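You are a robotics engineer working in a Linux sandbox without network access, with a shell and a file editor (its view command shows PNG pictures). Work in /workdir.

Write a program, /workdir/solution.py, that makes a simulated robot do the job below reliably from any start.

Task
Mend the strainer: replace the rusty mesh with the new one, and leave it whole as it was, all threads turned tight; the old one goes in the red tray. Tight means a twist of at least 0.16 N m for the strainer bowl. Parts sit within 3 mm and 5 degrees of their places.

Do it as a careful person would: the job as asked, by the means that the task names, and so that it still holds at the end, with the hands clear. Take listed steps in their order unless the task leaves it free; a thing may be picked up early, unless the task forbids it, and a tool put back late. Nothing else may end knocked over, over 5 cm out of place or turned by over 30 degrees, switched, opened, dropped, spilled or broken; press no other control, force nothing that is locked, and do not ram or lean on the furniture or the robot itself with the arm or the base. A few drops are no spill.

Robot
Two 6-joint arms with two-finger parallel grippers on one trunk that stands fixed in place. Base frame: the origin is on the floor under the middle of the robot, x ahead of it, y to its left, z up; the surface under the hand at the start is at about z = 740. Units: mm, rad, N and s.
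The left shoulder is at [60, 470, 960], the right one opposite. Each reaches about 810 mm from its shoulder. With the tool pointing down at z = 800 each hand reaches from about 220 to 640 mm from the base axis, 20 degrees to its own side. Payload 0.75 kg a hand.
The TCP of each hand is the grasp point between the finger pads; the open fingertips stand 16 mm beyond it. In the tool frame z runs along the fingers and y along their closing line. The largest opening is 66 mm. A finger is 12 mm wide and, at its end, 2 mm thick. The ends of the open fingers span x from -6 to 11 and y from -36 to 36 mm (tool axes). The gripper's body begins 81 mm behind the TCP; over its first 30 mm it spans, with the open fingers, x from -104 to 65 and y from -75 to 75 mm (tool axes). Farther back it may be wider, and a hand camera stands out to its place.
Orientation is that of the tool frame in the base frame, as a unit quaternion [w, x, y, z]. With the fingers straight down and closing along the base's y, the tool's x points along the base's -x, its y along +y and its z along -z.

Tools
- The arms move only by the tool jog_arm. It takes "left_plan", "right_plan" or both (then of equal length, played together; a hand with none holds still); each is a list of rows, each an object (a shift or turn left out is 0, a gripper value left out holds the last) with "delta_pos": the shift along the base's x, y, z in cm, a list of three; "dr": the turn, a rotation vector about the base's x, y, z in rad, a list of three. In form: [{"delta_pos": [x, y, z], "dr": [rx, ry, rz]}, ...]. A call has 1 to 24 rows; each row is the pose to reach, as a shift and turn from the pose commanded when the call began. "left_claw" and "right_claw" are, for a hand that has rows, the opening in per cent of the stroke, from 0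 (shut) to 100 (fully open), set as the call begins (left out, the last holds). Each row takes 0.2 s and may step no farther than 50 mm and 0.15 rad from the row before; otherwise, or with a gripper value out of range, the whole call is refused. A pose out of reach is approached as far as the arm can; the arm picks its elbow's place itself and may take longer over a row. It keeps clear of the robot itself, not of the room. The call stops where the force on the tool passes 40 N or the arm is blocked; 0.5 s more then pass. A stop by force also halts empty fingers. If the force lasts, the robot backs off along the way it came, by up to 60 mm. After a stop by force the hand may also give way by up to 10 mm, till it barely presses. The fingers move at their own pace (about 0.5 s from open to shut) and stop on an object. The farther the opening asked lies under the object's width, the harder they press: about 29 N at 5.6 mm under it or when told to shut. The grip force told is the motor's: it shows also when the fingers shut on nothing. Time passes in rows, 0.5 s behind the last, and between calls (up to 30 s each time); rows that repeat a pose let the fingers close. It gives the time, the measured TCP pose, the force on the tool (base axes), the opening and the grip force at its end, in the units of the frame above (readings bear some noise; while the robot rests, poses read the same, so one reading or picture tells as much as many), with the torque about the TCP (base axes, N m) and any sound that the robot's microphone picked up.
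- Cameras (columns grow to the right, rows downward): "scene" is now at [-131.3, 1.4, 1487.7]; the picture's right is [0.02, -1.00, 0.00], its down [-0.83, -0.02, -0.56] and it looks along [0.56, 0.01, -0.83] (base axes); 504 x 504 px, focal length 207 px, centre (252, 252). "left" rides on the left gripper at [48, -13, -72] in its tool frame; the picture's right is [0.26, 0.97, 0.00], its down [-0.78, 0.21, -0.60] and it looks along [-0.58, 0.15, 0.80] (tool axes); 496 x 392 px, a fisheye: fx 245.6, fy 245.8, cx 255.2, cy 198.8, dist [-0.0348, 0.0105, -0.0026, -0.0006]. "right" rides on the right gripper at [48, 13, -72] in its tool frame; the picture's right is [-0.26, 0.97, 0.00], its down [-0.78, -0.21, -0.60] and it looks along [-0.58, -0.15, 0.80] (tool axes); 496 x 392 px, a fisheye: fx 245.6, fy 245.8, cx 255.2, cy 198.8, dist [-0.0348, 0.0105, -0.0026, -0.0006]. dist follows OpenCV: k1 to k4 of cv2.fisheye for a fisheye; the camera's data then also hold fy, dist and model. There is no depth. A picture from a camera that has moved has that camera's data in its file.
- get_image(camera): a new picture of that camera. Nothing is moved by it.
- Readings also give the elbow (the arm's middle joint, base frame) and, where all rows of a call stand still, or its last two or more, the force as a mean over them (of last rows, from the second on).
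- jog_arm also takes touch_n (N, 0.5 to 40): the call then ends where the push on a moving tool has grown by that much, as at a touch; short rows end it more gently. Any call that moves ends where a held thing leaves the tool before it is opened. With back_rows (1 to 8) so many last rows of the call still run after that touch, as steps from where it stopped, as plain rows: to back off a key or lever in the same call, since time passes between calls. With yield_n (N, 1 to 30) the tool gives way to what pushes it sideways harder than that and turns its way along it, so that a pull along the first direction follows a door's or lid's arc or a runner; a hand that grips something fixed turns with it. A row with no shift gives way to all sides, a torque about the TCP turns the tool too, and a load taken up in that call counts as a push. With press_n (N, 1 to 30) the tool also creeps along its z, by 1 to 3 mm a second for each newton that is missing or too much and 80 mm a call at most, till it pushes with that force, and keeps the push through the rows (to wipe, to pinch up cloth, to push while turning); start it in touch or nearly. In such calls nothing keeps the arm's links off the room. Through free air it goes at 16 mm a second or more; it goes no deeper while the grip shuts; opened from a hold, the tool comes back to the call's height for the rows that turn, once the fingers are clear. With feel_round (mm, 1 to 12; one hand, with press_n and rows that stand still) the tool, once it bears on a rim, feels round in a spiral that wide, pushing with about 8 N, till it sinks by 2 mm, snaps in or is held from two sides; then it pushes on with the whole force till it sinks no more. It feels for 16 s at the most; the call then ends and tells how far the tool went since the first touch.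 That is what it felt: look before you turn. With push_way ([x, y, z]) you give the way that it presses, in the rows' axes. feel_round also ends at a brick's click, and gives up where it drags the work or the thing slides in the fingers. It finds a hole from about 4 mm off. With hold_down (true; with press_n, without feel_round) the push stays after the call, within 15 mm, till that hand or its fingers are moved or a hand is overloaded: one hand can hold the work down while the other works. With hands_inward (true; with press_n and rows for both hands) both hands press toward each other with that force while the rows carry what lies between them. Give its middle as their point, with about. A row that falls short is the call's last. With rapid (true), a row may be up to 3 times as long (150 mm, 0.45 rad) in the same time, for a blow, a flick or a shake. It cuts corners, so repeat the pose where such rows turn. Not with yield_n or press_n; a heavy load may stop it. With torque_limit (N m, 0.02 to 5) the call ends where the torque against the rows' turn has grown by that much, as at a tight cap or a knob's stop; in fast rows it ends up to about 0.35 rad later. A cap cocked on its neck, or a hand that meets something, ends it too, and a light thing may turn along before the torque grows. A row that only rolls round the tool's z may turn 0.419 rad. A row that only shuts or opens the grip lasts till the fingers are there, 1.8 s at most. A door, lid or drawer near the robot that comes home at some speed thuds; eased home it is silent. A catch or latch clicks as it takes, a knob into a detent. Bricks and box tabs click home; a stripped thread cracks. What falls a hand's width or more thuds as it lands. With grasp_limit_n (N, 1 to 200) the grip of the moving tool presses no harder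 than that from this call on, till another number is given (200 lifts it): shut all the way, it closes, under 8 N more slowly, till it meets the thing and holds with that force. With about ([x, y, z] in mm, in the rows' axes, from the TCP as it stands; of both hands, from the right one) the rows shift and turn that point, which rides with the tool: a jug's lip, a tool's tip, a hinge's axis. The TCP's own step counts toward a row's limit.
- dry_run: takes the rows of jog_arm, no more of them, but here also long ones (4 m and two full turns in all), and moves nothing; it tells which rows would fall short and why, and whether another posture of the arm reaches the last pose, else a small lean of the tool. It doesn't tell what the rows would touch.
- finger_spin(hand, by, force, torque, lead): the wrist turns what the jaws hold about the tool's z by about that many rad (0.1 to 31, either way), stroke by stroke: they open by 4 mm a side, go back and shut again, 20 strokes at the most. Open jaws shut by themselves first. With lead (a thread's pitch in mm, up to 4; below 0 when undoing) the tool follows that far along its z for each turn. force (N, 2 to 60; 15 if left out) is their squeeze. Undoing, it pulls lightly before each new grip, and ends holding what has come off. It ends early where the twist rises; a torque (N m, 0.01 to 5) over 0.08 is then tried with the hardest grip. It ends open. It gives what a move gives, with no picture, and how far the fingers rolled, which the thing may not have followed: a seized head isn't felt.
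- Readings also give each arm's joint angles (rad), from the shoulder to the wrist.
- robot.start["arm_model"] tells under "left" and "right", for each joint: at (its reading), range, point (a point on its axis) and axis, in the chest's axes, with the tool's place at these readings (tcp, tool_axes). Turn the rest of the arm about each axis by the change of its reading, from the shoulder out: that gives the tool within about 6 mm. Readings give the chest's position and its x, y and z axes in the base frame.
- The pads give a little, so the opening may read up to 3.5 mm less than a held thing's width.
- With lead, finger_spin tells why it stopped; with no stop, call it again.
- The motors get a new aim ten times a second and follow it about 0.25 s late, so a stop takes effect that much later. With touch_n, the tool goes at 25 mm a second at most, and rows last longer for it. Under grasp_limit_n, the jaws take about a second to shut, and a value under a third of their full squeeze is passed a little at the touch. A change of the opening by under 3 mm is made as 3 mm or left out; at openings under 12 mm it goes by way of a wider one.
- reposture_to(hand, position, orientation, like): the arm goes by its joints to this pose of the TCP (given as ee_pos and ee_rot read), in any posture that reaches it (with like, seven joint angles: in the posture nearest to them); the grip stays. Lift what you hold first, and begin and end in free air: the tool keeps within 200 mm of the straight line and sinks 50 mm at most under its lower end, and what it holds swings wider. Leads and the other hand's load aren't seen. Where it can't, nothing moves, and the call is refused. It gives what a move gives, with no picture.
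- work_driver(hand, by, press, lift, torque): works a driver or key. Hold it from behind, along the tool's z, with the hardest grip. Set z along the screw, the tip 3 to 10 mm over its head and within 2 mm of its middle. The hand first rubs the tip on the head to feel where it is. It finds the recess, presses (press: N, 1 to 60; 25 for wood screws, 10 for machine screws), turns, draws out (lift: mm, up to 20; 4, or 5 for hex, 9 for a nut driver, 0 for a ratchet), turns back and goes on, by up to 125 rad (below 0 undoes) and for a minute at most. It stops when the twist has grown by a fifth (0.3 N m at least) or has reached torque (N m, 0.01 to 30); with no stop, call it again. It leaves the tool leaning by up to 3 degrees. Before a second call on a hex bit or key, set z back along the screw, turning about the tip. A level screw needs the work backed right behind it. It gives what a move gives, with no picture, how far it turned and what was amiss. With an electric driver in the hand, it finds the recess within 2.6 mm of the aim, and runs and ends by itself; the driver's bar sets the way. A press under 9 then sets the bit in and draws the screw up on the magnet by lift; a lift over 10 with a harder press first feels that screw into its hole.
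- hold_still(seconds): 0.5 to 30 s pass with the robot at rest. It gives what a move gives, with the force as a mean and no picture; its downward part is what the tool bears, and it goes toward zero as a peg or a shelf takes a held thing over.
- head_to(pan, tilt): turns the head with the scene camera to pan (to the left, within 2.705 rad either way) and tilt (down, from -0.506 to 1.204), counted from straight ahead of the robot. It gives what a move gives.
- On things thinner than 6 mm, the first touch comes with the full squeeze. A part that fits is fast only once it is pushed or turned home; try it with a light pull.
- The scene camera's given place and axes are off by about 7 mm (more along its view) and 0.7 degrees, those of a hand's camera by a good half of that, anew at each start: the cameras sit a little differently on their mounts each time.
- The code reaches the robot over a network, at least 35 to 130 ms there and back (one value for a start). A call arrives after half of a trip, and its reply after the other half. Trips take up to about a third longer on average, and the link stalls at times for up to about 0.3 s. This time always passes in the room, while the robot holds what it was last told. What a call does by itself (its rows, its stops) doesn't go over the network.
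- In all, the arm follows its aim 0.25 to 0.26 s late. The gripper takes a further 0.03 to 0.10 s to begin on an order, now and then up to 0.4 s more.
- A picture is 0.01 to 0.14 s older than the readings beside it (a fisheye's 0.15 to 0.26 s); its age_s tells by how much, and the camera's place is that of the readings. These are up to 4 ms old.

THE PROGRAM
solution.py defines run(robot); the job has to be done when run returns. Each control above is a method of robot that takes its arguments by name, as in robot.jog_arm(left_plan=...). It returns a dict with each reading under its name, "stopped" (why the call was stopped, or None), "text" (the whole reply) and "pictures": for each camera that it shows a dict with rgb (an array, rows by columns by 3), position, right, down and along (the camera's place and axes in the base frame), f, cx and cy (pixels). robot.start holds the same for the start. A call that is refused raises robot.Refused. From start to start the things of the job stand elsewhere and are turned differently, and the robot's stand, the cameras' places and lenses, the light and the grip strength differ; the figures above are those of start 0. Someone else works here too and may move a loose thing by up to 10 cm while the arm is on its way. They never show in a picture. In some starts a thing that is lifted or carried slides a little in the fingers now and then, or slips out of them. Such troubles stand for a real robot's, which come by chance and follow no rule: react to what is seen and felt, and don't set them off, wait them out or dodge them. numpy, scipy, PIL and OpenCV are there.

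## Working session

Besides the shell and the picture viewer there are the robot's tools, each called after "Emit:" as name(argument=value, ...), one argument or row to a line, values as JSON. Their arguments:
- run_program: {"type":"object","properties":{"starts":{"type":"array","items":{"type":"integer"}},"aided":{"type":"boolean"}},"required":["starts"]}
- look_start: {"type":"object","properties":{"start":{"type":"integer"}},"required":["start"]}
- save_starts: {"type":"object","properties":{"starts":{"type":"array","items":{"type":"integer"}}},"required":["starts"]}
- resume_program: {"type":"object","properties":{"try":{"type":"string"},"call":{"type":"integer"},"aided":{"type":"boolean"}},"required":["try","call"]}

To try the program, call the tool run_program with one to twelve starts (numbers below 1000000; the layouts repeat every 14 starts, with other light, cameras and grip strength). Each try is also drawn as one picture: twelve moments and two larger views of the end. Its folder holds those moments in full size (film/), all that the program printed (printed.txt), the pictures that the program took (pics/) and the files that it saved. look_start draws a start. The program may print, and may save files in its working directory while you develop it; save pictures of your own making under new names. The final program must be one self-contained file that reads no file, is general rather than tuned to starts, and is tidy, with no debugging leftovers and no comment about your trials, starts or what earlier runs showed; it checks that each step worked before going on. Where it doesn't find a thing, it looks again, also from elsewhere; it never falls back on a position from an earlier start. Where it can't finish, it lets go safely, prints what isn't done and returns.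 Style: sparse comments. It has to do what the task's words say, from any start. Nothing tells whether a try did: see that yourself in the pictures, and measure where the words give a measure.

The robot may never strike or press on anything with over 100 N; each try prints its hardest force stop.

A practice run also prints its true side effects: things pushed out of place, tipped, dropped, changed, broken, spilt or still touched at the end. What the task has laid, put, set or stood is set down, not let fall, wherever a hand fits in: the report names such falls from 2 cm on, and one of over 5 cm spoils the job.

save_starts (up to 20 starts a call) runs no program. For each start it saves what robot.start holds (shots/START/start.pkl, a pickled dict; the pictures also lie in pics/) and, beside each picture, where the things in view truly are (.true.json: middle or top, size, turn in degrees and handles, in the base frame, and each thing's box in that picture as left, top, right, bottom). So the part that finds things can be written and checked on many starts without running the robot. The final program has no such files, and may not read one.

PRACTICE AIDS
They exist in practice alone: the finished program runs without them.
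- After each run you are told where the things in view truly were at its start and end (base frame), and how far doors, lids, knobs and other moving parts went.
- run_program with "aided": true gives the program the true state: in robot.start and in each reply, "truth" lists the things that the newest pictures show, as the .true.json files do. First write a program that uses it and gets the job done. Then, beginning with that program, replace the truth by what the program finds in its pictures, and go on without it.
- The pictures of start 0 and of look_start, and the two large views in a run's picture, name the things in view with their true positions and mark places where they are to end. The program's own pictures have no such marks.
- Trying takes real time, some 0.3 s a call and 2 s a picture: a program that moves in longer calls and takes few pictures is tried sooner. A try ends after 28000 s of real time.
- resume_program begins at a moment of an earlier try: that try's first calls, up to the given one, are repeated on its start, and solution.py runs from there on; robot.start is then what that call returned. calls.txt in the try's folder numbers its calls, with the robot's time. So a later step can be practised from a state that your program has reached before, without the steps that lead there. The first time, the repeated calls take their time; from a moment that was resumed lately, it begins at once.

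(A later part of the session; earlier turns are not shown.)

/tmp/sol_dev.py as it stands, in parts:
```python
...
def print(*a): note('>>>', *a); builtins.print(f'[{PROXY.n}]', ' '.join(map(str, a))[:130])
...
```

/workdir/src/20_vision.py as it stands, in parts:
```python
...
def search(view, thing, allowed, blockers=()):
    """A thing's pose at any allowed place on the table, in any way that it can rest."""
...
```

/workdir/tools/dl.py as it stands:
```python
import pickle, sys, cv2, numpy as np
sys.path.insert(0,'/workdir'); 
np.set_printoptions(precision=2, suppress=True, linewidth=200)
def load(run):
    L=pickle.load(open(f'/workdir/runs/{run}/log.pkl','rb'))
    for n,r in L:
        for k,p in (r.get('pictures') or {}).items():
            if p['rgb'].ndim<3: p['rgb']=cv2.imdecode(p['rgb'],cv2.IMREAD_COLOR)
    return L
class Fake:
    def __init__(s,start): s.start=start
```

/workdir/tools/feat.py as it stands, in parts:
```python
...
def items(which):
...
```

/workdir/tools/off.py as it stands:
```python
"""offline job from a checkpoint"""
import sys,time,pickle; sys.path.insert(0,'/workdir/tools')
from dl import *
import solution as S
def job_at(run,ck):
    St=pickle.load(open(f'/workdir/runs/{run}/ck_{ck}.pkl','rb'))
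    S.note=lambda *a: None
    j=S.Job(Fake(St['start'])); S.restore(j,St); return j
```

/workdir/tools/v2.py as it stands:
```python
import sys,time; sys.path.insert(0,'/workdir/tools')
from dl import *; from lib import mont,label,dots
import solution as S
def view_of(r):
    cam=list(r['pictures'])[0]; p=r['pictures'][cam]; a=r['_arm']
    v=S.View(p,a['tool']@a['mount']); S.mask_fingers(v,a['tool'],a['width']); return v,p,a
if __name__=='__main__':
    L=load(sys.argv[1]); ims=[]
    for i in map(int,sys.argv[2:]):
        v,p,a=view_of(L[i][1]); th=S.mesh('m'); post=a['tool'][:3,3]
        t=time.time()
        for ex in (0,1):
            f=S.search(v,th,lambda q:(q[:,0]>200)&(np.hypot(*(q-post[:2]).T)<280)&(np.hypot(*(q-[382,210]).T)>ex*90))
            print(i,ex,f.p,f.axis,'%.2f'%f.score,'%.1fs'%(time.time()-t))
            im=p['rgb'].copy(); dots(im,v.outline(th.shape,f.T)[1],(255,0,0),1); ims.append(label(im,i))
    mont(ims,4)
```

Emit:
run_program(
  starts=[311,312,313,314,315,316,317,318,319,320,325,339],
)

```text
start 311: the program ran to its end; ended at 784 s after 509 calls; force stops 0; side effects: none; picture: runs/041_start311/film.png
truly, at the start (base frame, mm): strainer head middle [392.0, -10.0, 799.0], turned -121.0 degrees; new mesh middle [288.0, 211.0, 754.0], turned -82.0 degrees; strainer cover middle [392.0, -10.0, 856.0], turned -121.0 degrees; scrap top [351.0, -342.0, 744.0], turned -57.0 degrees; strainer board middle [438.0, 260.0, 744.0], turned -82.0 degrees; red tray middle [351.0, -342.0, 755.0], turned -57.0 degrees
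truly, at the end (base frame, mm): strainer head middle [391.0, -13.0, 799.0], turned -122.0 degrees; new mesh middle [392.0, -13.0, 824.0], turned 169.0 degrees; strainer cover middle [391.0, -13.0, 856.0], turned -120.0 degrees; rusty mesh middle [354.0, -343.0, 770.0], turned -150.0 degrees; scrap top [351.0, -342.0, 744.0], turned -57.0 degrees; red tray middle [351.0, -342.0, 755.0], turned -57.0 degrees; strainer board middle [438.0, 260.0, 744.0], turned -82.0 degrees; purple towel middle [611.0, 519.0, 768.0], its own corners [[577.0, 558.0, 775.0], [549.0, 487.0, 803.0], [700.0, 463.0, 786.0], [702.0, 583.0, 757.0]], 19% lying open; green linen box middle [610.0, 520.0, 775.0], turned -90.0 degrees; banded pack of pillowcases middle [378.0, -786.0, 967.0], turned 179.0 degrees; banded pack of pillowcases middle [378.0, -786.0, 932.0], turned -178.0 degrees; banded pack of pillowcases middle [378.0, -786.0, 897.0], turned -178.0 degrees
[302] While pressing on the keeper: the keeper is not where it was.

start 312: the program ran to its end; ended at 532 s after 356 calls; force stops 0; side effects: none; picture: runs/041_start312/film.png
truly, at the start (base frame, mm): strainer head middle [382.0, -98.0, 799.0], turned -92.0 degrees; new mesh middle [252.0, 197.0, 774.0], turned 95.0 degrees; strainer cover middle [382.0, -98.0, 856.0], turned -92.0 degrees; scrap top [266.0, -345.0, 744.0], turned -82.0 degrees; strainer board middle [291.0, 231.0, 744.0], turned -72.0 degrees; red tray middle [266.0, -345.0, 755.0], turned -82.0 degrees; leaflet middle [648.0, 69.0, 873.0], turned -109.0 degrees
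truly, at the end (base frame, mm): strainer head middle [383.0, -98.0, 799.0], turned -92.0 degrees; new mesh middle [383.0, -98.0, 824.0], turned 80.0 degrees; mesh keeper middle [788.0, -361.0, 748.0], turned -41.0 degrees; strainer bowl middle [339.0, 66.0, 786.0], turned 122.0 degrees; strainer cover middle [561.0, -273.0, 798.0], turned -119.0 degrees; rusty mesh middle [266.0, -345.0, 770.0], turned -109.0 degrees; scrap top [266.0, -345.0, 744.0], turned -82.0 degrees; red tray middle [266.0, -345.0, 755.0], turned -82.0 degrees; strainer board middle [291.0, 231.0, 744.0], turned -72.0 degrees; purple towel middle [511.0, 518.0, 768.0], its own corners [[477.0, 557.0, 775.0], [449.0, 487.0, 803.0], [600.0, 462.0, 786.0], [602.0, 582.0, 757.0]], 19% lying open; green linen box middle [510.0, 520.0, 775.0], turned -90.0 degrees; teal t-shirt middle [690.0, -513.0, 770.0], its own corners (two of the hem, then the upper outer ends) [[636.0, -529.0, 741.0], [648.0, -467.0, 741.0], [672.0, -417.0, 741.0], [735.0, -531.0, 741.0]], the middle of its top edge [678.0, -462.0, 773.0], 21% lying open; banded pack of pillowcases middle [278.0, -786.0, 967.0], turned 179.0 degrees; banded pack of pillowcases middle [278.0, -786.0, 932.0], turned -178.0 degrees; banded pack of pillowcases middle [277.0, -786.0, 897.0], turned -178.0 degrees
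[265] While pressing on the keeper: the fingers missed the keeper.
[290] While pressing on the keeper: the fingers missed the keeper.
[298] While pressing on the keeper: neither hand can get at the keeper.
[306] While pressing on the keeper: neither hand can get at the keeper.
[344] While pressing on the keeper: the keeper is nowhere in sight.
[353] While pressing on the keeper: neither hand can get at the keeper.
[356] NOT DONE pressing on the keeper

start 313: the program ran to its end; ended at 563 s after 385 calls; force stops 0; side effects: none; picture: runs/041_start313/film.png
truly, at the start (base frame, mm): strainer head middle [359.0, -150.0, 799.0], turned -45.0 degrees; new mesh middle [373.0, 214.0, 774.0], turned 71.0 degrees; strainer cover middle [359.0, -150.0, 856.0], turned -45.0 degrees; scrap top [403.0, -370.0, 744.0], turned -100.0 degrees; red tray middle [403.0, -370.0, 755.0], turned -100.0 degrees; strainer board middle [462.0, 190.0, 744.0], turned -80.0 degrees; banded pack of pillowcases middle [378.0, -836.0, 967.0], turned 179.0 degrees
truly, at the end (base frame, mm): strainer head middle [359.0, -151.0, 799.0], turned -45.0 degrees; new mesh middle [359.0, -151.0, 824.0], turned 28.0 degrees; strainer cover middle [359.0, -151.0, 856.0], turned -45.0 degrees; rusty mesh middle [403.0, -371.0, 770.0], turned -75.0 degrees; scrap top [403.0, -370.0, 744.0], turned -100.0 degrees; red tray middle [403.0, -370.0, 755.0], turned -100.0 degrees; strainer board middle [462.0, 190.0, 744.0], turned -80.0 degrees; purple towel middle [611.0, 469.0, 768.0], its own corners [[577.0, 508.0, 775.0], [549.0, 437.0, 803.0], [700.0, 413.0, 786.0], [702.0, 533.0, 757.0]], 19% lying open; green linen box middle [610.0, 470.0, 775.0], turned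 -90.0 degrees

start 314: the program ran to its end; ended at 581 s after 411 calls; force stops 0; side effects: none; picture: runs/041_start314/film.png
truly, at the start (base frame, mm): strainer head middle [438.0, -94.0, 799.0], turned -123.0 degrees; new mesh middle [432.0, 219.0, 774.0], turned -54.0 degrees; strainer cover middle [438.0, -94.0, 856.0], turned -123.0 degrees; scrap top [307.0, -320.0, 744.0], turned -92.0 degrees; strainer board middle [479.0, 244.0, 744.0], turned -88.0 degrees; red tray middle [307.0, -320.0, 755.0], turned -92.0 degrees
truly, at the end (base frame, mm): strainer head middle [437.0, -94.0, 799.0], turned -123.0 degrees; new mesh middle [438.0, -94.0, 824.0], turned -93.0 degrees; strainer cover middle [437.0, -94.0, 856.0], turned -125.0 degrees; rusty mesh middle [307.0, -320.0, 770.0], turned -134.0 degrees; scrap top [307.0, -320.0, 744.0], turned -92.0 degrees; red tray middle [307.0, -320.0, 755.0], turned -92.0 degrees; strainer board middle [479.0, 244.0, 744.0], turned -88.0 degrees; purple towel middle [611.0, 518.0, 768.0], its own corners [[577.0, 557.0, 775.0], [549.0, 487.0, 803.0], [700.0, 462.0, 786.0], [702.0, 582.0, 757.0]], 19% lying open; green linen box middle [610.0, 520.0, 775.0], turned -90.0 degrees; banded pack of pillowcases middle [378.0, -786.0, 967.0], turned 179.0 degrees; banded pack of pillowcases middle [378.0, -786.0, 932.0], turned -178.0 degrees; banded pack of pillowcases middle [377.0, -786.0, 897.0], turned -178.0 degrees

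start 315: the program ran to its end; ended at 587 s after 423 calls; force stops 0; side effects: none; picture: runs/041_start315/film.png
truly, at the start (base frame, mm): strainer head middle [493.0, -66.0, 799.0], turned -149.0 degrees; new mesh middle [424.0, 264.0, 774.0], turned -14.0 degrees; strainer cover middle [493.0, -66.0, 856.0], turned -149.0 degrees; scrap top [384.0, -362.0, 744.0], turned -111.0 degrees; strainer board middle [476.0, 253.0, 744.0], turned -75.0 degrees; red tray middle [384.0, -362.0, 755.0], turned -111.0 degrees
truly, at the end (base frame, mm): strainer head middle [486.0, -68.0, 799.0], turned -144.0 degrees; new mesh middle [487.0, -68.0, 824.0], turned -56.0 degrees; strainer cover middle [486.0, -68.0, 856.0], turned -150.0 degrees; rusty mesh middle [386.0, -361.0, 770.0], turned -155.0 degrees; scrap top [384.0, -362.0, 744.0], turned -111.0 degrees; red tray middle [384.0, -362.0, 755.0], turned -111.0 degrees; strainer board middle [476.0, 253.0, 744.0], turned -75.0 degrees; purple towel middle [611.0, 519.0, 768.0], its own corners [[577.0, 558.0, 775.0], [549.0, 487.0, 803.0], [700.0, 463.0, 786.0], [702.0, 583.0, 757.0]], 19% lying open; green linen box middle [610.0, 520.0, 775.0], turned -90.0 degrees; banded pack of pillowcases middle [378.0, -786.0, 967.0], turned 179.0 degrees; banded pack of pillowcases middle [378.0, -786.0, 932.0], turned -178.0 degrees; banded pack of pillowcases middle [378.0, -786.0, 897.0], turned -178.0 degrees

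start 316: the program ran to its end; ended at 558 s after 387 calls; force stops 0; side effects: none; picture: runs/041_start316/film.png
truly, at the start (base frame, mm): strainer head middle [377.0, -51.0, 799.0], turned -38.0 degrees; new mesh middle [413.0, 267.0, 774.0], turned 146.0 degrees; strainer cover middle [377.0, -51.0, 856.0], turned -38.0 degrees; scrap top [385.0, -307.0, 744.0], turned -100.0 degrees; red tray middle [385.0, -307.0, 755.0], turned -100.0 degrees; strainer board middle [440.0, 258.0, 744.0], turned -69.0 degrees
truly, at the end (base frame, mm): strainer head middle [377.0, -52.0, 799.0], turned -38.0 degrees; new mesh middle [377.0, -51.0, 824.0], turned 155.0 degrees; strainer cover middle [377.0, -52.0, 856.0], turned -38.0 degrees; rusty mesh middle [385.0, -306.0, 770.0], turned -64.0 degrees; scrap top [385.0, -307.0, 744.0], turned -100.0 degrees; red tray middle [385.0, -307.0, 755.0], turned -100.0 degrees; strainer board middle [440.0, 258.0, 744.0], turned -69.0 degrees; purple towel middle [611.0, 518.0, 768.0], its own corners [[577.0, 557.0, 775.0], [549.0, 487.0, 803.0], [700.0, 462.0, 786.0], [702.0, 582.0, 757.0]], 19% lying open; green linen box middle [610.0, 520.0, 775.0], turned -90.0 degrees; banded pack of pillowcases middle [378.0, -786.0, 967.0], turned 179.0 degrees; banded pack of pillowcases middle [378.0, -786.0, 932.0], turned -178.0 degrees; banded pack of pillowcases middle [377.0, -786.0, 897.0], turned -178.0 degrees

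start 317: the program ran to its end; ended at 676 s after 473 calls; force stops 0; side effects: none; picture: runs/041_start317/film.png
truly, at the start (base frame, mm): strainer head middle [443.0, -48.0, 799.0], turned -118.0 degrees; new mesh middle [411.0, 213.0, 774.0], turned 141.0 degrees; strainer cover middle [443.0, -48.0, 856.0], turned -118.0 degrees; scrap top [453.0, -400.0, 744.0], turned -103.0 degrees; strainer board middle [524.0, 196.0, 744.0], turned -91.0 degrees; red tray middle [453.0, -400.0, 755.0], turned -103.0 degrees
truly, at the end (base frame, mm): strainer head middle [435.0, -57.0, 799.0], turned -117.0 degrees; new mesh middle [436.0, -56.0, 824.0], turned 132.0 degrees; strainer cover middle [435.0, -57.0, 856.0], turned -118.0 degrees; rusty mesh middle [452.0, -400.0, 770.0], turned -152.0 degrees; scrap top [453.0, -400.0, 744.0], turned -103.0 degrees; red tray middle [453.0, -400.0, 755.0], turned -103.0 degrees; strainer board middle [524.0, 196.0, 744.0], turned -91.0 degrees; purple towel middle [661.0, 468.0, 768.0], its own corners [[627.0, 507.0, 775.0], [599.0, 437.0, 803.0], [750.0, 412.0, 786.0], [752.0, 532.0, 757.0]], 19% lying open; green linen box middle [660.0, 470.0, 775.0], turned -90.0 degrees; banded pack of pillowcases middle [428.0, -836.0, 967.0], turned 179.0 degrees

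start 318: the program ran to its end; ended at 588 s after 432 calls; force stops 0; side effects: none; picture: runs/041_start318/film.png
truly, at the start (base frame, mm): strainer head middle [370.0, -12.0, 799.0], turned -114.0 degrees; new mesh middle [373.0, 277.0, 774.0], turned 6.0 degrees; strainer cover middle [370.0, -12.0, 856.0], turned -114.0 degrees; scrap top [419.0, -372.0, 744.0], turned -61.0 degrees; strainer board middle [396.0, 234.0, 744.0], turned -101.0 degrees; red tray middle [419.0, -372.0, 755.0], turned -61.0 degrees
truly, at the end (base frame, mm): strainer head middle [367.0, -16.0, 799.0], turned -114.0 degrees; new mesh middle [368.0, -16.0, 824.0], turned 28.0 degrees; strainer cover middle [367.0, -16.0, 856.0], turned -115.0 degrees; rusty mesh middle [420.0, -371.0, 770.0], turned -154.0 degrees; scrap top [419.0, -372.0, 744.0], turned -61.0 degrees; red tray middle [419.0, -372.0, 755.0], turned -61.0 degrees; strainer board middle [396.0, 234.0, 744.0], turned -101.0 degrees; purple towel middle [611.0, 519.0, 768.0], its own corners [[577.0, 558.0, 775.0], [549.0, 487.0, 803.0], [700.0, 463.0, 786.0], [702.0, 583.0, 757.0]], 19% lying open; green linen box middle [610.0, 520.0, 775.0], turned -90.0 degrees; banded pack of pillowcases middle [378.0, -786.0, 967.0], turned 179.0 degrees; banded pack of pillowcases middle [378.0, -786.0, 932.0], turned -178.0 degrees; banded pack of pillowcases middle [378.0, -786.0, 897.0], turned -178.0 degrees

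start 319: the program ran to its end; ended at 626 s after 444 calls; force stops 0; side effects: none; picture: runs/041_start319/film.png
truly, at the start (base frame, mm): strainer head middle [391.0, -60.0, 799.0], turned -116.0 degrees; new mesh middle [356.0, 167.0, 774.0], turned 12.0 degrees; strainer cover middle [391.0, -60.0, 856.0], turned -116.0 degrees; scrap top [290.0, -352.0, 744.0], turned -94.0 degrees; strainer board middle [346.0, 236.0, 744.0], turned -82.0 degrees; red tray middle [290.0, -352.0, 755.0], turned -94.0 degrees; leaflet middle [687.0, -45.0, 873.0], turned -76.0 degrees
truly, at the end (base frame, mm): strainer head middle [391.0, -61.0, 799.0], turned -116.0 degrees; new mesh middle [390.0, -61.0, 824.0], turned 53.0 degrees; strainer cover middle [391.0, -61.0, 856.0], turned -120.0 degrees; rusty mesh middle [289.0, -352.0, 770.0], turned -140.0 degrees; scrap top [290.0, -352.0, 744.0], turned -94.0 degrees; red tray middle [290.0, -352.0, 755.0], turned -94.0 degrees; strainer board middle [346.0, 236.0, 744.0], turned -82.0 degrees; purple towel middle [561.0, 518.0, 768.0], its own corners [[527.0, 557.0, 775.0], [499.0, 487.0, 803.0], [650.0, 462.0, 786.0], [652.0, 582.0, 757.0]], 19% lying open; green linen box middle [560.0, 520.0, 775.0], turned -90.0 degrees; banded pack of pillowcases middle [328.0, -786.0, 967.0], turned 179.0 degrees; banded pack of pillowcases middle [328.0, -786.0, 932.0], turned -178.0 degrees; banded pack of pillowcases middle [327.0, -786.0, 897.0], turned -178.0 degrees
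[78] While taking off the cover: the right arm was stopped: stopped in row 8 (right hand): the held thing left the tool; the commanded

start 320: the program ran to its end; ended at 526 s after 391 calls; force stops 0; side effects: none; picture: runs/041_start320/film.png
truly, at the start (base frame, mm): strainer head middle [305.0, -24.0, 799.0], turned -96.0 degrees; new mesh middle [263.0, 169.0, 774.0], turned 140.0 degrees; strainer cover middle [305.0, -24.0, 856.0], turned -96.0 degrees; scrap top [318.0, -357.0, 744.0], turned -52.0 degrees; strainer board middle [363.0, 239.0, 744.0], turned -88.0 degrees; leaflet middle [650.0, 8.0, 873.0], turned -84.0 degrees; red tray middle [318.0, -357.0, 755.0], turned -52.0 degrees
truly, at the end (base frame, mm): strainer head middle [305.0, -24.0, 799.0], turned -96.0 degrees; new mesh middle [305.0, -24.0, 824.0], turned 101.0 degrees; strainer cover middle [305.0, -24.0, 856.0], turned -96.0 degrees; rusty mesh middle [320.0, -356.0, 770.0], turned -134.0 degrees; scrap top [318.0, -357.0, 744.0], turned -52.0 degrees; red tray middle [318.0, -357.0, 755.0], turned -52.0 degrees; strainer board middle [363.0, 239.0, 744.0], turned -88.0 degrees; purple towel middle [511.0, 519.0, 768.0], its own corners [[477.0, 558.0, 775.0], [449.0, 487.0, 803.0], [600.0, 463.0, 786.0], [602.0, 583.0, 757.0]], 19% lying open; green linen box middle [510.0, 520.0, 775.0], turned -90.0 degrees; banded pack of pillowcases middle [278.0, -786.0, 967.0], turned 179.0 degrees; teal t-shirt middle [690.0, -513.0, 770.0], its own corners (two of the hem, then the upper outer ends) [[636.0, -529.0, 741.0], [649.0, -466.0, 741.0], [672.0, -417.0, 741.0], [735.0, -530.0, 741.0]], the middle of its top edge [678.0, -462.0, 773.0],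 21% lying open; banded pack of pillowcases middle [278.0, -786.0, 932.0], turned -178.0 degrees; banded pack of pillowcases middle [278.0, -786.0, 897.0], turned -178.0 degrees

start 325: the program ran to its end; ended at 693 s after 461 calls; force stops 0; side effects: none; picture: runs/041_start325/film.png
truly, at the start (base frame, mm): strainer head middle [392.0, -10.0, 799.0], turned -121.0 degrees; new mesh middle [288.0, 211.0, 754.0], turned -82.0 degrees; strainer cover middle [392.0, -10.0, 856.0], turned -121.0 degrees; scrap top [351.0, -342.0, 744.0], turned -57.0 degrees; red tray middle [351.0, -342.0, 755.0], turned -57.0 degrees; strainer board middle [438.0, 260.0, 744.0], turned -82.0 degrees; leaflet middle [745.0, 1.0, 873.0], turned -96.0 degrees
truly, at the end (base frame, mm): strainer head middle [390.0, -12.0, 799.0], turned -121.0 degrees; new mesh middle [390.0, -12.0, 824.0], turned -159.0 degrees; mesh keeper middle [390.0, -12.0, 859.0], turned -126.0 degrees; strainer bowl middle [298.0, -240.0, 765.0], turned -42.0 degrees; strainer cover middle [504.0, -146.0, 798.0], turned -138.0 degrees; rusty mesh middle [353.0, -342.0, 770.0], turned -150.0 degrees; scrap top [351.0, -342.0, 744.0], turned -57.0 degrees; red tray middle [351.0, -342.0, 755.0], turned -57.0 degrees; strainer board middle [438.0, 260.0, 744.0], turned -82.0 degrees; purple towel middle [611.0, 519.0, 768.0], its own corners [[577.0, 558.0, 775.0], [549.0, 487.0, 803.0], [700.0, 463.0, 786.0], [702.0, 583.0, 757.0]], 19% lying open; green linen box middle [610.0, 520.0, 775.0], turned -90.0 degrees; banded pack of pillowcases middle [378.0, -786.0, 967.0], turned 179.0 degrees; banded pack of pillowcases middle [378.0, -786.0, 932.0], turned -178.0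 degrees; banded pack of pillowcases middle [378.0, -786.0, 897.0], turned -178.0 degrees
[35] While fetching the new mesh: the new mesh is not where it was.
[373] While screwing on the bowl: the fingers missed the bowl.
[393] While screwing on the bowl: the fingers missed the bowl.
[409] While screwing on the bowl: the fingers missed the bowl.
[429] While screwing on the bowl: the fingers missed the bowl.
[445] While screwing on the bowl: the fingers missed the bowl.
[457] While screwing on the bowl: the fingers missed the bowl.
[461] NOT DONE screwing on the bowl

start 339: the program ran to its end; ended at 645 s after 457 calls; force stops 0; side effects: none; picture: runs/041_start339/film.png
truly, at the start (base frame, mm): strainer head middle [392.0, -11.0, 799.0], turned -121.0 degrees; new mesh middle [288.0, 210.0, 754.0], turned -82.0 degrees; strainer cover middle [392.0, -11.0, 856.0], turned -121.0 degrees; scrap top [351.0, -342.0, 744.0], turned -57.0 degrees; strainer board middle [438.0, 260.0, 744.0], turned -82.0 degrees; red tray middle [351.0, -342.0, 755.0], turned -57.0 degrees
truly, at the end (base frame, mm): strainer head middle [390.0, -14.0, 799.0], turned -122.0 degrees; new mesh middle [390.0, -13.0, 824.0], turned 166.0 degrees; strainer cover middle [390.0, -14.0, 856.0], turned -120.0 degrees; rusty mesh middle [353.0, -344.0, 770.0], turned -145.0 degrees; scrap top [351.0, -342.0, 744.0], turned -57.0 degrees; red tray middle [351.0, -342.0, 755.0], turned -57.0 degrees; strainer board middle [438.0, 260.0, 744.0], turned -82.0 degrees; purple towel middle [611.0, 518.0, 768.0], its own corners [[577.0, 557.0, 775.0], [549.0, 487.0, 803.0], [700.0, 462.0, 786.0], [702.0, 582.0, 757.0]], 19% lying open; green linen box middle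 [610.0, 520.0, 775.0], turned -90.0 degrees; banded pack of pillowcases middle [378.0, -786.0, 967.0], turned 179.0 degrees; banded pack of pillowcases middle [378.0, -786.0, 932.0], turned -178.0 degrees; banded pack of pillowcases middle [377.0, -786.0, 897.0], turned -178.0 degrees
[253] While pressing on the keeper: the keeper is not where it was.
```

```bash
cd /workdir; cat tools/n.sh tools/v4.py; grep -n -A400 '===== taking off the keeper' runs/041_start312/notes.txt | grep -v -E ' (pull|down|work|press) ' | cut -c1-190 | awk 'NR<=28 || NR>=75' | head -150
```

```text
#!/bin/sh
# n.sh run from to [exclude regex]
echo "== $1"; awk -F'[][ ]' -v a=$2 -v b=$3 '$2>=a && $2<=b' /workdir/runs/$1/notes.txt | grep -v -E "\] (${4:-TRUE})" | cut -c1-125
"""pictures with the program's beliefs drawn: head (green), held (red). usage: v4.py run zoom idx..."""
import sys,time; sys.path.insert(0,'/workdir/tools')
from dl import *; from lib import mont,label,dots
from v2 import view_of
import solution as S
def parts(): return {p.name:p for p in (S.cover(),S.bowl(),S.keeper(),S.mesh('rusty mesh'),S.mesh('new mesh'))}
def after(L,i):
    for n,r in L[i+1:]:
        if '_arm' in r: return r['_arm']
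if __name__=='__main__':
    L=load(sys.argv[1]); z=float(sys.argv[2]); ims=[]; P=parts()
    for i in map(int,sys.argv[3:]):
        v,p,a=view_of(L[i][1]); b=after(L,i) or a
        im=cv2.resize(p['rgb'],None,fx=z,fy=z,interpolation=cv2.INTER_CUBIC)
        if not __import__('os').environ.get('RAW'):
            dots(im,v.outline(S.head([P[n] for n in a['stack']]).shape,b['H'])[1],(0,255,0),z,.6)
            if a['held'] and b['grasp'] is not None: dots(im,v.outline(P[a['held']].shape,a['tool']@b['grasp'])[1],(255,0,0),z,.6)
        c=v.project(S.apply(a['tool'],[3,0,30]))*z; x=int(np.clip(c[0]-248,0,im.shape[1]-496)); y=int(np.clip(c[1]-260,0,im.shape[0]-392))
        ims.append(label(im[y:y+392,x:x+496].copy(),i))
    mont(ims,3 if len(ims) in (3,5,6,9) else min(4,len(ims)))
137:[160 264s] ===== taking off the keeper
138-[160 264s] grip keeper 1 0.28 0
139-[163 268s] head [ 374.4 -102.9  739.2] [-0.2 -0.1 57.3] 0.758 0.717
140-[163 268s] align [ 0.4  1.4 -8.3] 0.378
141-[165 270s] head [ 373.9 -103.8  739.4] [-0.1  0.1 57.3] 0.738 0.686
142-[165 270s] align [-0.7 -1.6 -4.2] 0.753
143-[167 272s] head [ 373.8 -104.1  739.8] [-0.1  0.2 57.3] 0.734 0.691
144-[167 272s] align [ 0.1  0.3 -0.2] 0.195
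145-[169 274s] gripped 16.6
146-[170 274s] held [ 5.3  0.1 24.2] [-17.7  -2.1 -54.5] 0.745
147-[170 274s] held [ 5.4  0.1 24.1] [-18.   -2.9 -54.3] 0.746
148-[170 274s] head [ 373.6 -104.1  739.7] [ 0.   0.3 57.3] 0.731 0.687
149-[170 274s] rel keeper [ -0.4   0.6 110.7]
154-[175 280s] !! {'heard': 'pop'}
156-[176 280s] held [ 6.9  0.1 24.1] [-24.7  -2.2 -51.7] 0.794
157-[176 280s] head [ 373.6 -103.4  740. ] [ 0.   0.2 57.3] 0.748 0.718
158-[176 280s] rel keeper [  6.6  -5.5 128.6]
159-[177 282s] lifted 2.88
160-[177 282s] park [ 710. -380.  740.] 0 0.75 False
161-[179 288s] held [ 6.8 -0.  24.4] [-24.8  -1.5 -51.6] 0.792
167-[188 301s] keeper [ 711.  -376.7  737.8] [-0.2  0.1 57.3] 0.714 0.702
168-[188 301s] TRUE
169-[188 301s] ===== putting the rusty mesh in the tray
170-[188 301s] grip rusty mesh 1 0 0
171-[191 307s] head [ 374.7 -103.3  738.4] [-0.2  0.3 57.3] 0.719 0.666
172-[191 307s] align [  1.5  -3.4 -16.6] 1.51
173-[193 309s] head [ 374.3 -103.3  738.4] [-0.1  0.1 57.3] 0.714 0.655
174-[193 309s] align [-1.1  2.  -0.7] 0.396
225-[237 364s] held [12.1 -0.1 49.8] [-13.2  -0.2 -55.8] 0.724
226-[237 364s] head [ 373.8 -104.   739.3] [-0.2  0.3 57.3] 0.696 0.626
227-[237 364s] rel new mesh [-0.8  0.3 72.4]
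228-[237 364s] align [0.3 0.7 0.9] 0.282
231-[240 369s] held [12.3 -0.1 49.8] [-13.8  -0.2 -55.6] 0.737
232-[240 369s] head [ 373.8 -103.8  739.3] [-0.2 -0.  57.3] 0.674 0.606
233-[240 369s] rel new mesh [ 0.  -0.8 64.3]
235-[242 371s] held [13.   0.3 48.4] [-13.8  -0.5 -55.6] 0.647
236-[242 371s] head [ 373.7 -104.1  739.7] [-0.3 -0.1 57.3] 0.693 0.648
237-[242 371s] rel new mesh [ 0.1  0.5 60. ]
238-[246 375s] head [ 374.  -103.4  739.3] [ 0.1  0.  57.3] 0.728 0.674
239-[246 375s] TRUE
240-[246 375s] ===== pressing on the keeper
241-[246 375s] grip keeper 1 0.49 0
242-[249 381s] keeper [ 711.3 -376.5  737.5] [-0.1  0.2 57.3] 0.757 0.717
243-[249 381s] align [ -1.7   0.3 -14.6] 0.676
244-[251 383s] keeper [ 711.1 -376.6  737.6] [ 0.   0.2 57.3] 0.703 0.678
245-[251 383s] align [-3.8 -1.  -7.1] 1.03
246-[253 384s] keeper [ 711.  -376.9  737.6] [-0.4 -0.1 57.3] 0.732 0.693
247-[253 384s] align [ 1.3 -3.   0.1] 0.714
248-[255 386s] keeper [ 711.2 -376.7  737.8] [ 0.  -0.2 57.3] 0.721 0.668
249-[255 386s] align [-0.1 -1.9  0.6] 0.261
250-[257 388s] keeper [ 710.9 -376.9  738.1] [ 0.1  0.  57.3] 0.727 0.704
251-[257 388s] align [ 1.7 -2.   4.7] 0.36
252-[259 390s] keeper [ 711.  -376.9  737.9] [ 0.  -0.2 57.3] 0.711 0.665
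253-[259 390s] align [0.3 1.5 1.4] 0.465
254-[261 391s] keeper [ 711.1 -376.9  737.9] [-0.3 -0.1 57.3] 0.758 0.726
255-[261 391s] align [ 1.3 -0.9  2.5] 0.702
256-[263 392s] keeper [ 710.8 -376.7  738.1] [ 0.  -0.1 57.3] 0.717 0.679
257-[263 392s] align [1.7 0.6 4.7] 0.201
258-[265 394s] gripped 0
259-[265 394s] >>> While pressing on the keeper: the fingers missed the keeper.
260-[270 403s] search keeper [ 710.8 -376.7  746.6] [ 749.4 -366.3  736.9] [-0.  0.  1.] 0.732
261-[273 407s] search keeper [ 749.4 -366.2  745.4] [ 750.8 -366.5  735.1] [-0.  0.  1.] 0.761
262-[273 407s] shift keeper 0.91 right
263-[273 407s] grip keeper 0.91 0.7 0
264-[276 415s] keeper [ 747.6 -365.7  737.1] [-0.3  0.1 57.3] 0.786 0.758
265-[276 415s] align [-4.8 -0.7 -8.7] 0.282
266-[278 417s] keeper [ 747.5 -365.7  737.6] [-0.2 -0.2 57.3] 0.749 0.722
267-[278 417s] align [0.6 1.  4. ] 0.467
268-[280 419s] keeper [ 746.5 -365.8  738.4] [ 0.6 -0.1 57.3] 0.778 0.762
269-[280 419s] align [-1.3  0.1 -1.9] 0.778
270-[282 420s] keeper [ 746.5 -365.9  738.7] [ 0.7 -0.1 57.3] 0.781 0.774
271-[282 420s] align [-0.8 -1.5 -1.2] 0.283
272-[284 422s] keeper [ 746.1 -365.9  738.7] [ 0.6 -0.2 57.3] 0.784 0.777
273-[284 422s] align [-1.1 -1.3 -1.2] 0.292
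274-[286 423s] keeper [ 746.1 -365.8  738.7] [ 0.6 -0.3 57.3] 0.812 0.774
275-[286 423s] align [1.3 0.4 3.5] 0.605
276-[288 424s] keeper [ 746.2 -365.9  738.6] [ 0.4 -0.2 57.3] 0.798 0.776
277-[288 424s] align [1.4 0.3 3.6] 0.613
278-[290 426s] gripped 0
279-[290 426s] >>> While pressing on the keeper: the fingers missed the keeper.
280-[295 436s] search keeper [ 746.3 -366.   747.1] [ 779.8 -369.9  736.9] [-0.  0.  1.] 0.7
281-[298 439s] search keeper [ 779.7 -369.8  745.4] [ 781.7 -369.6  734.7] [-0.  0.  1.] 0.76
282-[298 439s] shift keeper -0.454 right
283-[298 439s] >>> While pressing on the keeper: neither hand can get at the keeper.
284-[303 449s] search keeper [ 781.7 -369.6  743.2] [ 780.8 -369.6  736.7] [-0.  0.  1.] 0.725
285-[306 453s] search keeper [ 780.8 -369.6  745.2] [ 780.6 -369.9  735.7] [0. 0. 1.] 0.768
286-[306 453s] shift keeper -0.394 right
287-[306 453s] >>> While pressing on the keeper: neither hand can get at the keeper.
288-[311 462s] search keeper [ 780.6 -369.8  744.2] [ 771.7 -371.1  747.9] [ 0.8  0.3 -0.5] 0
289-[314 466s] search keeper [ 520. -400.  740.] [ 763.7 -371.3  751.8] [ 0.8 -0.4 -0.5] 0
290-[317 470s] search keeper [ 520. -230.  740.] [ 767.  -355.7  753.6] [-0.4 -0.8 -0.5] 0
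291-[320 473s] search keeper [520. -70. 740.] [0. 0. 0.] [0. 0. 1.] 0
292-[323 478s] search keeper [ 340. -400.  740.] [ 266.1 -335.7  753.5] [ 0.6  0.6 -0.5] 0
293-[326 481s] search keeper [ 340. -230.  740.] [ 261.2 -359.4  739.9] [-0. -0.  1.] 0
294-[330 488s] search keeper [520.  60. 740.] [0. 0. 0.] [0. 0. 1.] 0
295-[334 495s] search keeper [340. -70. 740.] [ 294.  -304.4  738. ] [ 0. -0.  1.] 0.338
296-[338 502s] search keeper [340.  60. 740.] [0. 0. 0.] [0. 0. 1.] 0
297-[341 506s] search keeper [520. 230. 740.] [708.3 211.8 739. ] [-0.  0.  1.] 0.359
298-[344 509s] search keeper [340. 230. 740.] [0. 0. 0.] [0. 0. 1.] 0
299-[344 509s] >>> While pressing on the keeper: the keeper is nowhere in sight.
300-[350 519s] search keeper [ 736.4 -329.3  744.2] [ 779.8 -370.   736.6] [0. 0. 1.] 0.718
301-[353 522s] search keeper [ 779.8 -370.   745.1] [ 781.3 -369.6  735.1] [-0.  0.  1.] 0.732
302-[353 522s] shift keeper -0.434 right
303-[353 522s] >>> While pressing on the keeper: neither hand can get at the keeper.
304-[356 532s] >>> NOT DONE pressing on the keeper
```

```bash
cd /workdir && cat tools/dl.py tools/plan.py | head -60; for r in runs/041_*; do grep -B1 'gripped' $r/notes.txt | grep -v '^--' | paste - - | awk -v r=$r '{print r, $0}' ; done | sed 's/\[[0-9]* [0-9]*s\]//g' | python3 -c "
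import sys,re
import numpy as np
for l in sys.stdin:
    m=re.search(r'align \[(.*?)\] (\S+)\s+gripped (\S+)',l)
    if not m: continue
    v=np.array(m[1].split(),float); w=float(m[3])
    if (np.hypot(*v[:2])>1.55 or abs(v[2])>1.6) and not (w>45 and np.hypot(*v[:2])<1.6): print(l.split()[0][-8:],v,m[2],w)
"
```

```text
import pickle, sys, cv2, numpy as np
sys.path.insert(0,'/workdir'); 
np.set_printoptions(precision=2, suppress=True, linewidth=200)
def load(run):
    L=pickle.load(open(f'/workdir/runs/{run}/log.pkl','rb'))
    for n,r in L:
        for k,p in (r.get('pictures') or {}).items():
            if p['rgb'].ndim<3: p['rgb']=cv2.imdecode(p['rgb'],cv2.IMREAD_COLOR)
    return L
class Fake:
    def __init__(s,start): s.start=start
"""offline test of make_handy planning for fallen parts (no vision, ideal moves)"""
import sys; sys.path.insert(0,'/workdir/tools')
from off import *
import math
real_q=S.Arm.q.fget
S.Arm.q=property(lambda a: a._q if hasattr(a,'_q') else real_q(a))
S.Arm.follow=lambda a,path,free=True: setattr(a,'_q',path[-1])
S.Arm.grip=lambda a,w: None; S.Arm.relax=lambda a: None
LOG=[]
def pick(j,arm,part,grip):
    j.travel(arm,arm.in_reach(S.shifted(grip(part.T),60*S.Z))); arm.move(grip(part.T)); arm.held,arm.grasp,arm.span=part,S.inverse(arm.tool)@part.T,part.span; LOG.append(arm.side[0]+'%.0f'%np.degrees(np.arccos(-arm.grasp[2,2])))
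def set_down(j,arm,place,swing):
    part=arm.held; j.travel(arm,j.resting_at(arm,place+35*S.Z,swing)); arm.move(j.resting_at(arm,place,swing)); laid=j.lays(arm); j.release(arm)
    if not laid: part.T=S.pose(place)
    else:
        rest=part.rests[-1]; m=part.middle; T=S.pose(R=S.turn((S.bearing(part.T[:3,2])-S.bearing(rest[:3,2]))*S.Z))@rest; part.T=S.shifted(T,S.at_height(m-S.apply(T,part.height/2*S.Z),0))
S.Handler.pick=pick; S.Handler.set_down=set_down
def pick_fake(j,arm,part,grip): pick(j,arm,part,grip)
rng=np.random.default_rng(int(sys.argv[1])); bad=n=0; import glob
for run in sorted(glob.glob('/workdir/runs/035_*'))[int(sys.argv[1])%2::2]:
    run=run.split('/')[-1]; cks=sorted(int(f.split('_')[-1][:-4]) for f in glob.glob(f'/workdir/runs/{run}/ck_*')); out=[]
    for t in range(int(sys.argv[2])):
        k=rng.integers(8,12 if len(cks)>11 else 11); j=job_at(run,cks[k]); part=[j.new,j.keeper,j.bowl,j.cover][k-8]; up=rng.random()<.4; p0=part.T[:3,3]
        for _ in range(300):
            p=S.at_height(p0,740)+(rng.uniform(60,100) if up else rng.uniform(30,170))*S.heading(rng.uniform(-3.14,3.14))
            T=S.pose(R=S.turn(rng.uniform(-3,3)*S.Z))@part.rests[0 if up else -1]; part.T=S.shifted(T,S.at_height(p-S.apply(T,part.height/2*S.Z),0))
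            pts=S.apply(part.T,S.on_axis(0,part.height)); g=np.clip(np.rint((p-j.ground.CORNER)[:2]/5).astype(int),0,[135,279])
            if pts[:,0].min()>max(185,j.ground.front-35) and j.ground.open_at(p[None])[0] and (j.ground.depth[g[0],g[1]]>50 or p[1]>100) and all(np.hypot(*(pts-c)[:,:2].T).min()>r+part.radius-8 for c,r,_ in j.obstacles(part)): break
        LOG.clear(); T0=part.T
        try: j.make_handy(part); j.pick_upright(j.right,part,j.head_places(part)); r=''
        except S.Trouble as e: r=' XX '+str(e)[:40]+' %s d%.0f ax%s'%(np.round(p[:2]),S.flat(p-j.H[:3,3]),np.round(T0[:3,2],1)); bad+=1
        n+=1
        if r or len(LOG)>3: out.append(part.name[:3]+':'+','.join(LOG)+r)
    print(run,' | '.join(out),flush=True)
print(bad,n)
start311 [0.  0.5 1.7] 0.553 28.7
start312 [1.7 0.6 4.7] 0.201 0.0
start312 [1.4 0.3 3.6] 0.613 0.0
start315 [ 0.8 -1.2  2.4] 0.177 20.2
start317 [-1.5 -1.3 -1.5] 0.27 28.9
start318 [-0.2  1.6  2.1] 0.7 16.4
start320 [1.  1.4 1.5] 0.448 20.1
start325 [ 1.3  0.9 -1.2] 0.0545 28.5
start325 [-1.6 -3.4 -5.9] 0.607 28.3
start325 [-1.  -0.7  4.3] 0.13 28.1
start325 [-0.2  1.5 -4.7] 0.68 28.3
```

```bash
cd /workdir && tools/n.sh 041_start325 345 462 'TRUE|pull|down|work|press' | head -120; grep -n 'park\|=====' runs/041_start325/notes.txt
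```

```text
== 041_start325
[346 505s] held [18.8  1.1 63.5] [-16.5  -1.1 -54.9] 0.619
[346 505s] head [399.7  -1.9 739. ] [-0.3 -0.1 57.3] 0.72 0.655
[346 505s] rel bowl [-1.5  0.8 66.1]
[346 505s] align [1.4 0.9 5.9] 0.673
[348 508s] held [19.1  1.2 63.5] [-16.7  -1.1 -54.8] 0.662
[348 508s] head [399.8  -1.9 739.1] [-0.3 -0.4 57.3] 0.707 0.63
[348 508s] rel bowl [-0.6 -1.3 70.1]
[348 508s] align [-0.8  1.2  1.9] 0.918
[350 510s] held [19.2  1.1 63.4] [-16.7  -1.1 -54.8] 0.622
[350 510s] head [399.4  -2.  739.3] [-0.3 -0.5 57.3] 0.698 0.586
[350 510s] rel bowl [ 0.4 -0.  70.3]
[350 510s] align [-0.3 -0.4  1.7] 0.39
[352 512s] held [20.4  0.8 62.9] [-18.1  -0.7 -54.4] 0.597
[352 512s] head [399.7  -2.1 739. ] [-0.3 -0.3 57.3] 0.729 0.646
[352 512s] rel bowl [ 1.2  0.5 69.1]
[356 517s] head [399.7  -2.5 738.5] [ 0.5  0.2 57.3] 0.533 0.479
[359 521s] head [400.5  -3.3 737.5] [ 0.2  0.4 57.3] 0.589 0.541
[359 521s] align [  0.8  -1.4 -14.3] 0.733
[361 523s] head [400.3  -3.8 737.7] [-0.1  0.5 57.3] 0.587 0.545
[361 523s] align [ 0.3 -1.4 -0.7] 0.166
[365 529s] head [395.9  -4.  738.1] [ 1.3 -0.3 57.3] 0.497 0.454
[365 529s] align [-3.6  0.4  0.4] 0.468
[367 532s] head [396.8  -3.6 738.8] [-0.2 -0.6 57.3] 0.486 0.44
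[367 532s] align [-0.4 -1.   8.5] 0.398
[369 534s] head [396.8  -4.3 738.6] [ 0.1  0.1 57.3] 0.493 0.418
[369 534s] align [1.6 1.3 0.7] 0.416
[371 536s] head [396.9  -3.7 738.9] [ 0.2 -0.2 57.3] 0.49 0.417
[371 536s] align [ 0.1  0.6 -0.7] 0.166
[373 539s] gripped 28.3
[373 539s] >>> While screwing on the bowl: the fingers missed the bowl.
[379 552s] head [400.3  -3.3 737.3] [-0.6  0.4 57.3] 0.584 0.554
[379 552s] align [ 2.7  3.5 -4.1] 0.879
[381 554s] head [400.7  -3.3 737.3] [ 0.   0.7 57.3] 0.613 0.587
[381 554s] align [ 0.4  0.2 -0.8] 0.224
[385 560s] head [396.2  -4.9 738.7] [ 1.2  0.3 57.3] 0.485 0.426
[385 560s] align [-2.  -1.4 -1.1] 0.125
[387 563s] head [397.2  -3.8 739.3] [-0.2 -0.6 57.3] 0.493 0.44
[387 563s] align [-2.1 -0.2  5.2] 0.235
[389 565s] head [396.8  -4.2 739.4] [ 0.4  0.3 57.3] 0.495 0.417
[389 565s] align [0.3 1.6 0.6] 0.126
[391 567s] head [396.6  -3.7 738.8] [ 0.5 -0.  57.3] 0.502 0.431
[391 567s] align [ 1.3  0.9 -1.2] 0.0545
[393 570s] gripped 28.5
[393 570s] >>> While screwing on the bowl: the fingers missed the bowl.
[399 583s] head [399.9  -3.2 737.5] [-0.5  0.8 57.3] 0.594 0.568
[399 583s] align [ 2.6  1.9 -4. ] 1.1
[403 590s] head [396.3  -5.  738. ] [ 0.7  0.2 57.3] 0.505 0.427
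[403 590s] align [-3.1 -1.3 -5. ] 0.545
[405 593s] head [397.   -3.8 738.9] [-0.1 -0.1 57.3] 0.493 0.426
[405 593s] align [-1.   1.9  4.4] 0.208
[407 595s] head [396.9  -4.3 738.6] [ 0.2  0.1 57.3] 0.494 0.423
[407 595s] align [ 0.6 -1.  -0.8] 0.201
[409 598s] gripped 28.1
[409 598s] >>> While screwing on the bowl: the fingers missed the bowl.
[415 610s] head [400.4  -3.2 737.2] [ 0.1  0.4 57.3] 0.597 0.532
[415 610s] align [ 3.7  1.  -8.9] 0.951
[417 613s] head [400.5  -3.4 737.3] [ 0.2  0.4 57.3] 0.595 0.563
[417 613s] align [ 1.  -0.6 -3.7] 0.211
[421 619s] head [396.3  -4.8 738.7] [ 0.9  0.2 57.3] 0.506 0.442
[421 619s] align [-4.9 -1.2 -6.1] 0.492
[423 622s] head [397.7  -3.7 738.9] [-0.5 -0.8 57.3] 0.495 0.449
[423 622s] align [-2.1 -0.5  4.3] 0.286
[425 624s] head [397.   -4.1 739. ] [ 0.3  0.5 57.3] 0.492 0.397
[425 624s] align [1.5 3.9 1.6] 0.212
[427 627s] head [396.8  -3.9 739. ] [ 0.3  0.  57.3] 0.487 0.413
[427 627s] align [-1.6 -3.4 -5.9] 0.607
[429 630s] gripped 28.3
[429 630s] >>> While screwing on the bowl: the fingers missed the bowl.
[435 642s] head [399.7  -2.9 739.6] [ 0.6 -0.2 57.3] 0.549 0.519
[435 642s] align [ 3.5  0.9 -2.6] 0.709
[437 644s] head [400.1  -3.3 737.9] [ 0.2  0.7 57.3] 0.593 0.572
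[437 644s] align [ 0.2  1.1 -2.6] 0.166
[441 651s] head [395.6  -4.7 738.8] [ 1.4  0.8 57.3] 0.493 0.44
[441 651s] align [-3.3  2.7  2. ] 0.318
[443 654s] head [396.9  -4.2 739.2] [ 0.1  0.  57.3] 0.48 0.408
[443 654s] align [-1.  -0.7  4.3] 0.13
[445 657s] gripped 28.1
[445 657s] >>> While screwing on the bowl: the fingers missed the bowl.
[451 669s] head [400.2  -3.1 737. ] [-0.7 -0.2 57.3] 0.563 0.499
[451 669s] align [ 3.1  1.  -7.3] 1.45
[455 676s] head [396.1  -4.2 738.5] [ 1.3 -0.1 57.3] 0.476 0.428
[455 676s] align [-0.2  1.5 -4.7] 0.68
[457 679s] gripped 28.3
[457 679s] >>> While screwing on the bowl: the fingers missed the bowl.
[461 693s] >>> NOT DONE screwing on the bowl
1:[0 0s] ===== finding the strainer
4:[4 6s] ===== sighting it with the left hand
11:[13 25s] ===== sighting it with the right hand
18:[23 45s] ===== fetching the new mesh
47:[68 129s] park [330. 100. 740.] 0.7 0.75 False
54:[78 149s] ===== taking off the cover
81:[100 178s] park [ 510. -140.  740.] 0 0.75 False
90:[111 195s] ===== taking off the bowl
141:[172 289s] park [ 530. -280.  740.] 0 0.75 False
149:[182 304s] ===== taking off the keeper
177:[204 327s] park [ 570. -400.  740.] 0 0.75 False
186:[215 344s] ===== putting the rusty mesh in the tray
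211:[235 368s] park [ 349.5 -318.9  744. ] 0 0.75 False
221:[247 386s] ===== putting on the new mesh
271:[285 428s] ===== pressing on the keeper
323:[326 480s] ===== screwing on the bowl
```

```bash
cd /workdir && tools/n.sh 041_start325 326 358 'TRUE'; python3 - <<'E'
import sys; sys.path.insert(0,'/workdir/tools')
from dl import *
L=load('041_start325')
for i in range(349,360):
    n,r=L[i]; print(i,n,r.get('clock'),r.get('right_ee_pos'),r.get('right_grip_width'),r.get('right_ft_force'),r.get('heard'),r.get('stopped'),{k:(v if 'plan' not in k else len(v)) for k,v in r['_call'][1].items()})
E
RAW=1 python3 tools/v4.py 041_start325 1 350 352 356 359
```

```text
== 041_start325
[326 480s] head [400.7  -2.2 739.6] [-0.1  0.2 57.3] 0.776 0.742
[326 480s] ===== screwing on the bowl
[326 480s] grip bowl 1 0.28 0
[329 485s] bowl [ 531.5 -277.8  739.3] [ 0.1  0.3 57.3] 0.739 0.719
[329 485s] align [ -0.8  -0.6 -12.8] 0.109
[331 487s] bowl [ 531.6 -277.6  739.4] [ 0.2  0.3 57.3] 0.751 0.731
[331 487s] align [-0.  -0.2 -1.2] 0.122
[333 489s] bowl [ 530.5 -277.2  740. ] [ 0.4 -0.  57.3] 0.642 0.591
[333 489s] align [-0.9  0.4  1.1] 0.492
[335 492s] gripped 48.5
[336 492s] held [18.   0.5 63.1] [-15.8  -0.6 -55.1] 0.625
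[340 499s] held [18.2  0.5 63.1] [-15.9  -0.6 -55. ] 0.621
[340 499s] head [401.4  -2.2 737.4] [-0.4  0.  57.3] 0.732 0.658
[340 499s] rel bowl [ -1.4   0.4 143.9]
[340 499s] align [ 1.1  1.  -3.9] 0.394
[342 501s] held [18.2  0.5 63.1] [-16.   -0.6 -55. ] 0.627
[342 501s] head [402.   -1.3 736.9] [-0.8 -0.5 57.3] 0.721 0.656
[342 501s] rel bowl [ -0.2  -1.8 139.5]
[342 501s] align [-1.4  1.1  0.5] 1.09
[344 504s] held [18.3  0.9 63. ] [-16.   -0.8 -55. ] 0.627
[344 504s] head [400.7  -1.8 739.1] [-0.5 -0.6 57.3] 0.673 0.584
[344 504s] rel bowl [ 3.6 -0.6 71.4]
[344 504s] align [-2.3 -2.8  0.6] 0.455
[346 505s] held [18.8  1.1 63.5] [-16.5  -1.1 -54.9] 0.619
[346 505s] head [399.7  -1.9 739. ] [-0.3 -0.1 57.3] 0.72 0.655
[346 505s] rel bowl [-1.5  0.8 66.1]
[346 505s] align [1.4 0.9 5.9] 0.673
[348 508s] held [19.1  1.2 63.5] [-16.7  -1.1 -54.8] 0.662
[348 508s] head [399.8  -1.9 739.1] [-0.3 -0.4 57.3] 0.707 0.63
[348 508s] rel bowl [-0.6 -1.3 70.1]
[348 508s] align [-0.8  1.2  1.9] 0.918
[350 510s] held [19.2  1.1 63.4] [-16.7  -1.1 -54.8] 0.622
[350 510s] head [399.4  -2.  739.3] [-0.3 -0.5 57.3] 0.698 0.586
[350 510s] rel bowl [ 0.4 -0.  70.3]
[350 510s] align [-0.3 -0.4  1.7] 0.39
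[351 512s] work 61.5 0 68.8
[352 512s] held [20.4  0.8 62.9] [-18.1  -0.7 -54.4] 0.597
[352 512s] head [399.7  -2.1 739. ] [-0.3 -0.3 57.3] 0.729 0.646
[352 512s] rel bowl [ 1.2  0.5 69.1]
[356 517s] head [399.7  -2.5 738.5] [ 0.5  0.2 57.3] 0.533 0.479
349 jog_arm 509.6 [391.4, -11.9, 876.6] 48.5 [9.1, 13.1, -5.0] None None {'right_plan': 6}
350 get_image None None None None None None {'camera': 'right'}
351 jog_arm 511.5 [391.8, -10.5, 875.0] 48.5 [0.7, 1.7, 7.3] None None {'right_plan': 5}
352 get_image None None None None None None {'camera': 'right'}
353 jog_arm 513.1 [391.4, -9.7, 875.3] 48.5 [-3.1, -3.3, -3.5] None None {'right_plan': 1}
354 jog_arm 514.3 [392.1, -10.2, 875.2] 65.5 [-3.9, -4.4, -4.4] None None {'right_plan': 2, 'right_claw': 100.0}
355 jog_arm 516.9 [392.6, -10.2, 943.0] 65.5 [3.4, 4.7, -5.7] None None {'right_plan': 10}
356 get_image None None None None None None {'camera': 'right'}
357 jog_arm 518.4 [392.6, -10.2, 943.0] 65.5 [3.9, 3.6, -4.2] None None {'right_plan': 2, 'right_claw': 100.0}
358 jog_arm 520.6 [390.2, -12.1, 949.1] 65.5 [-13.7, -18.2, -4.4] None None {'right_plan': 8}
359 get_image None None None None None None {'camera': 'right'}
```

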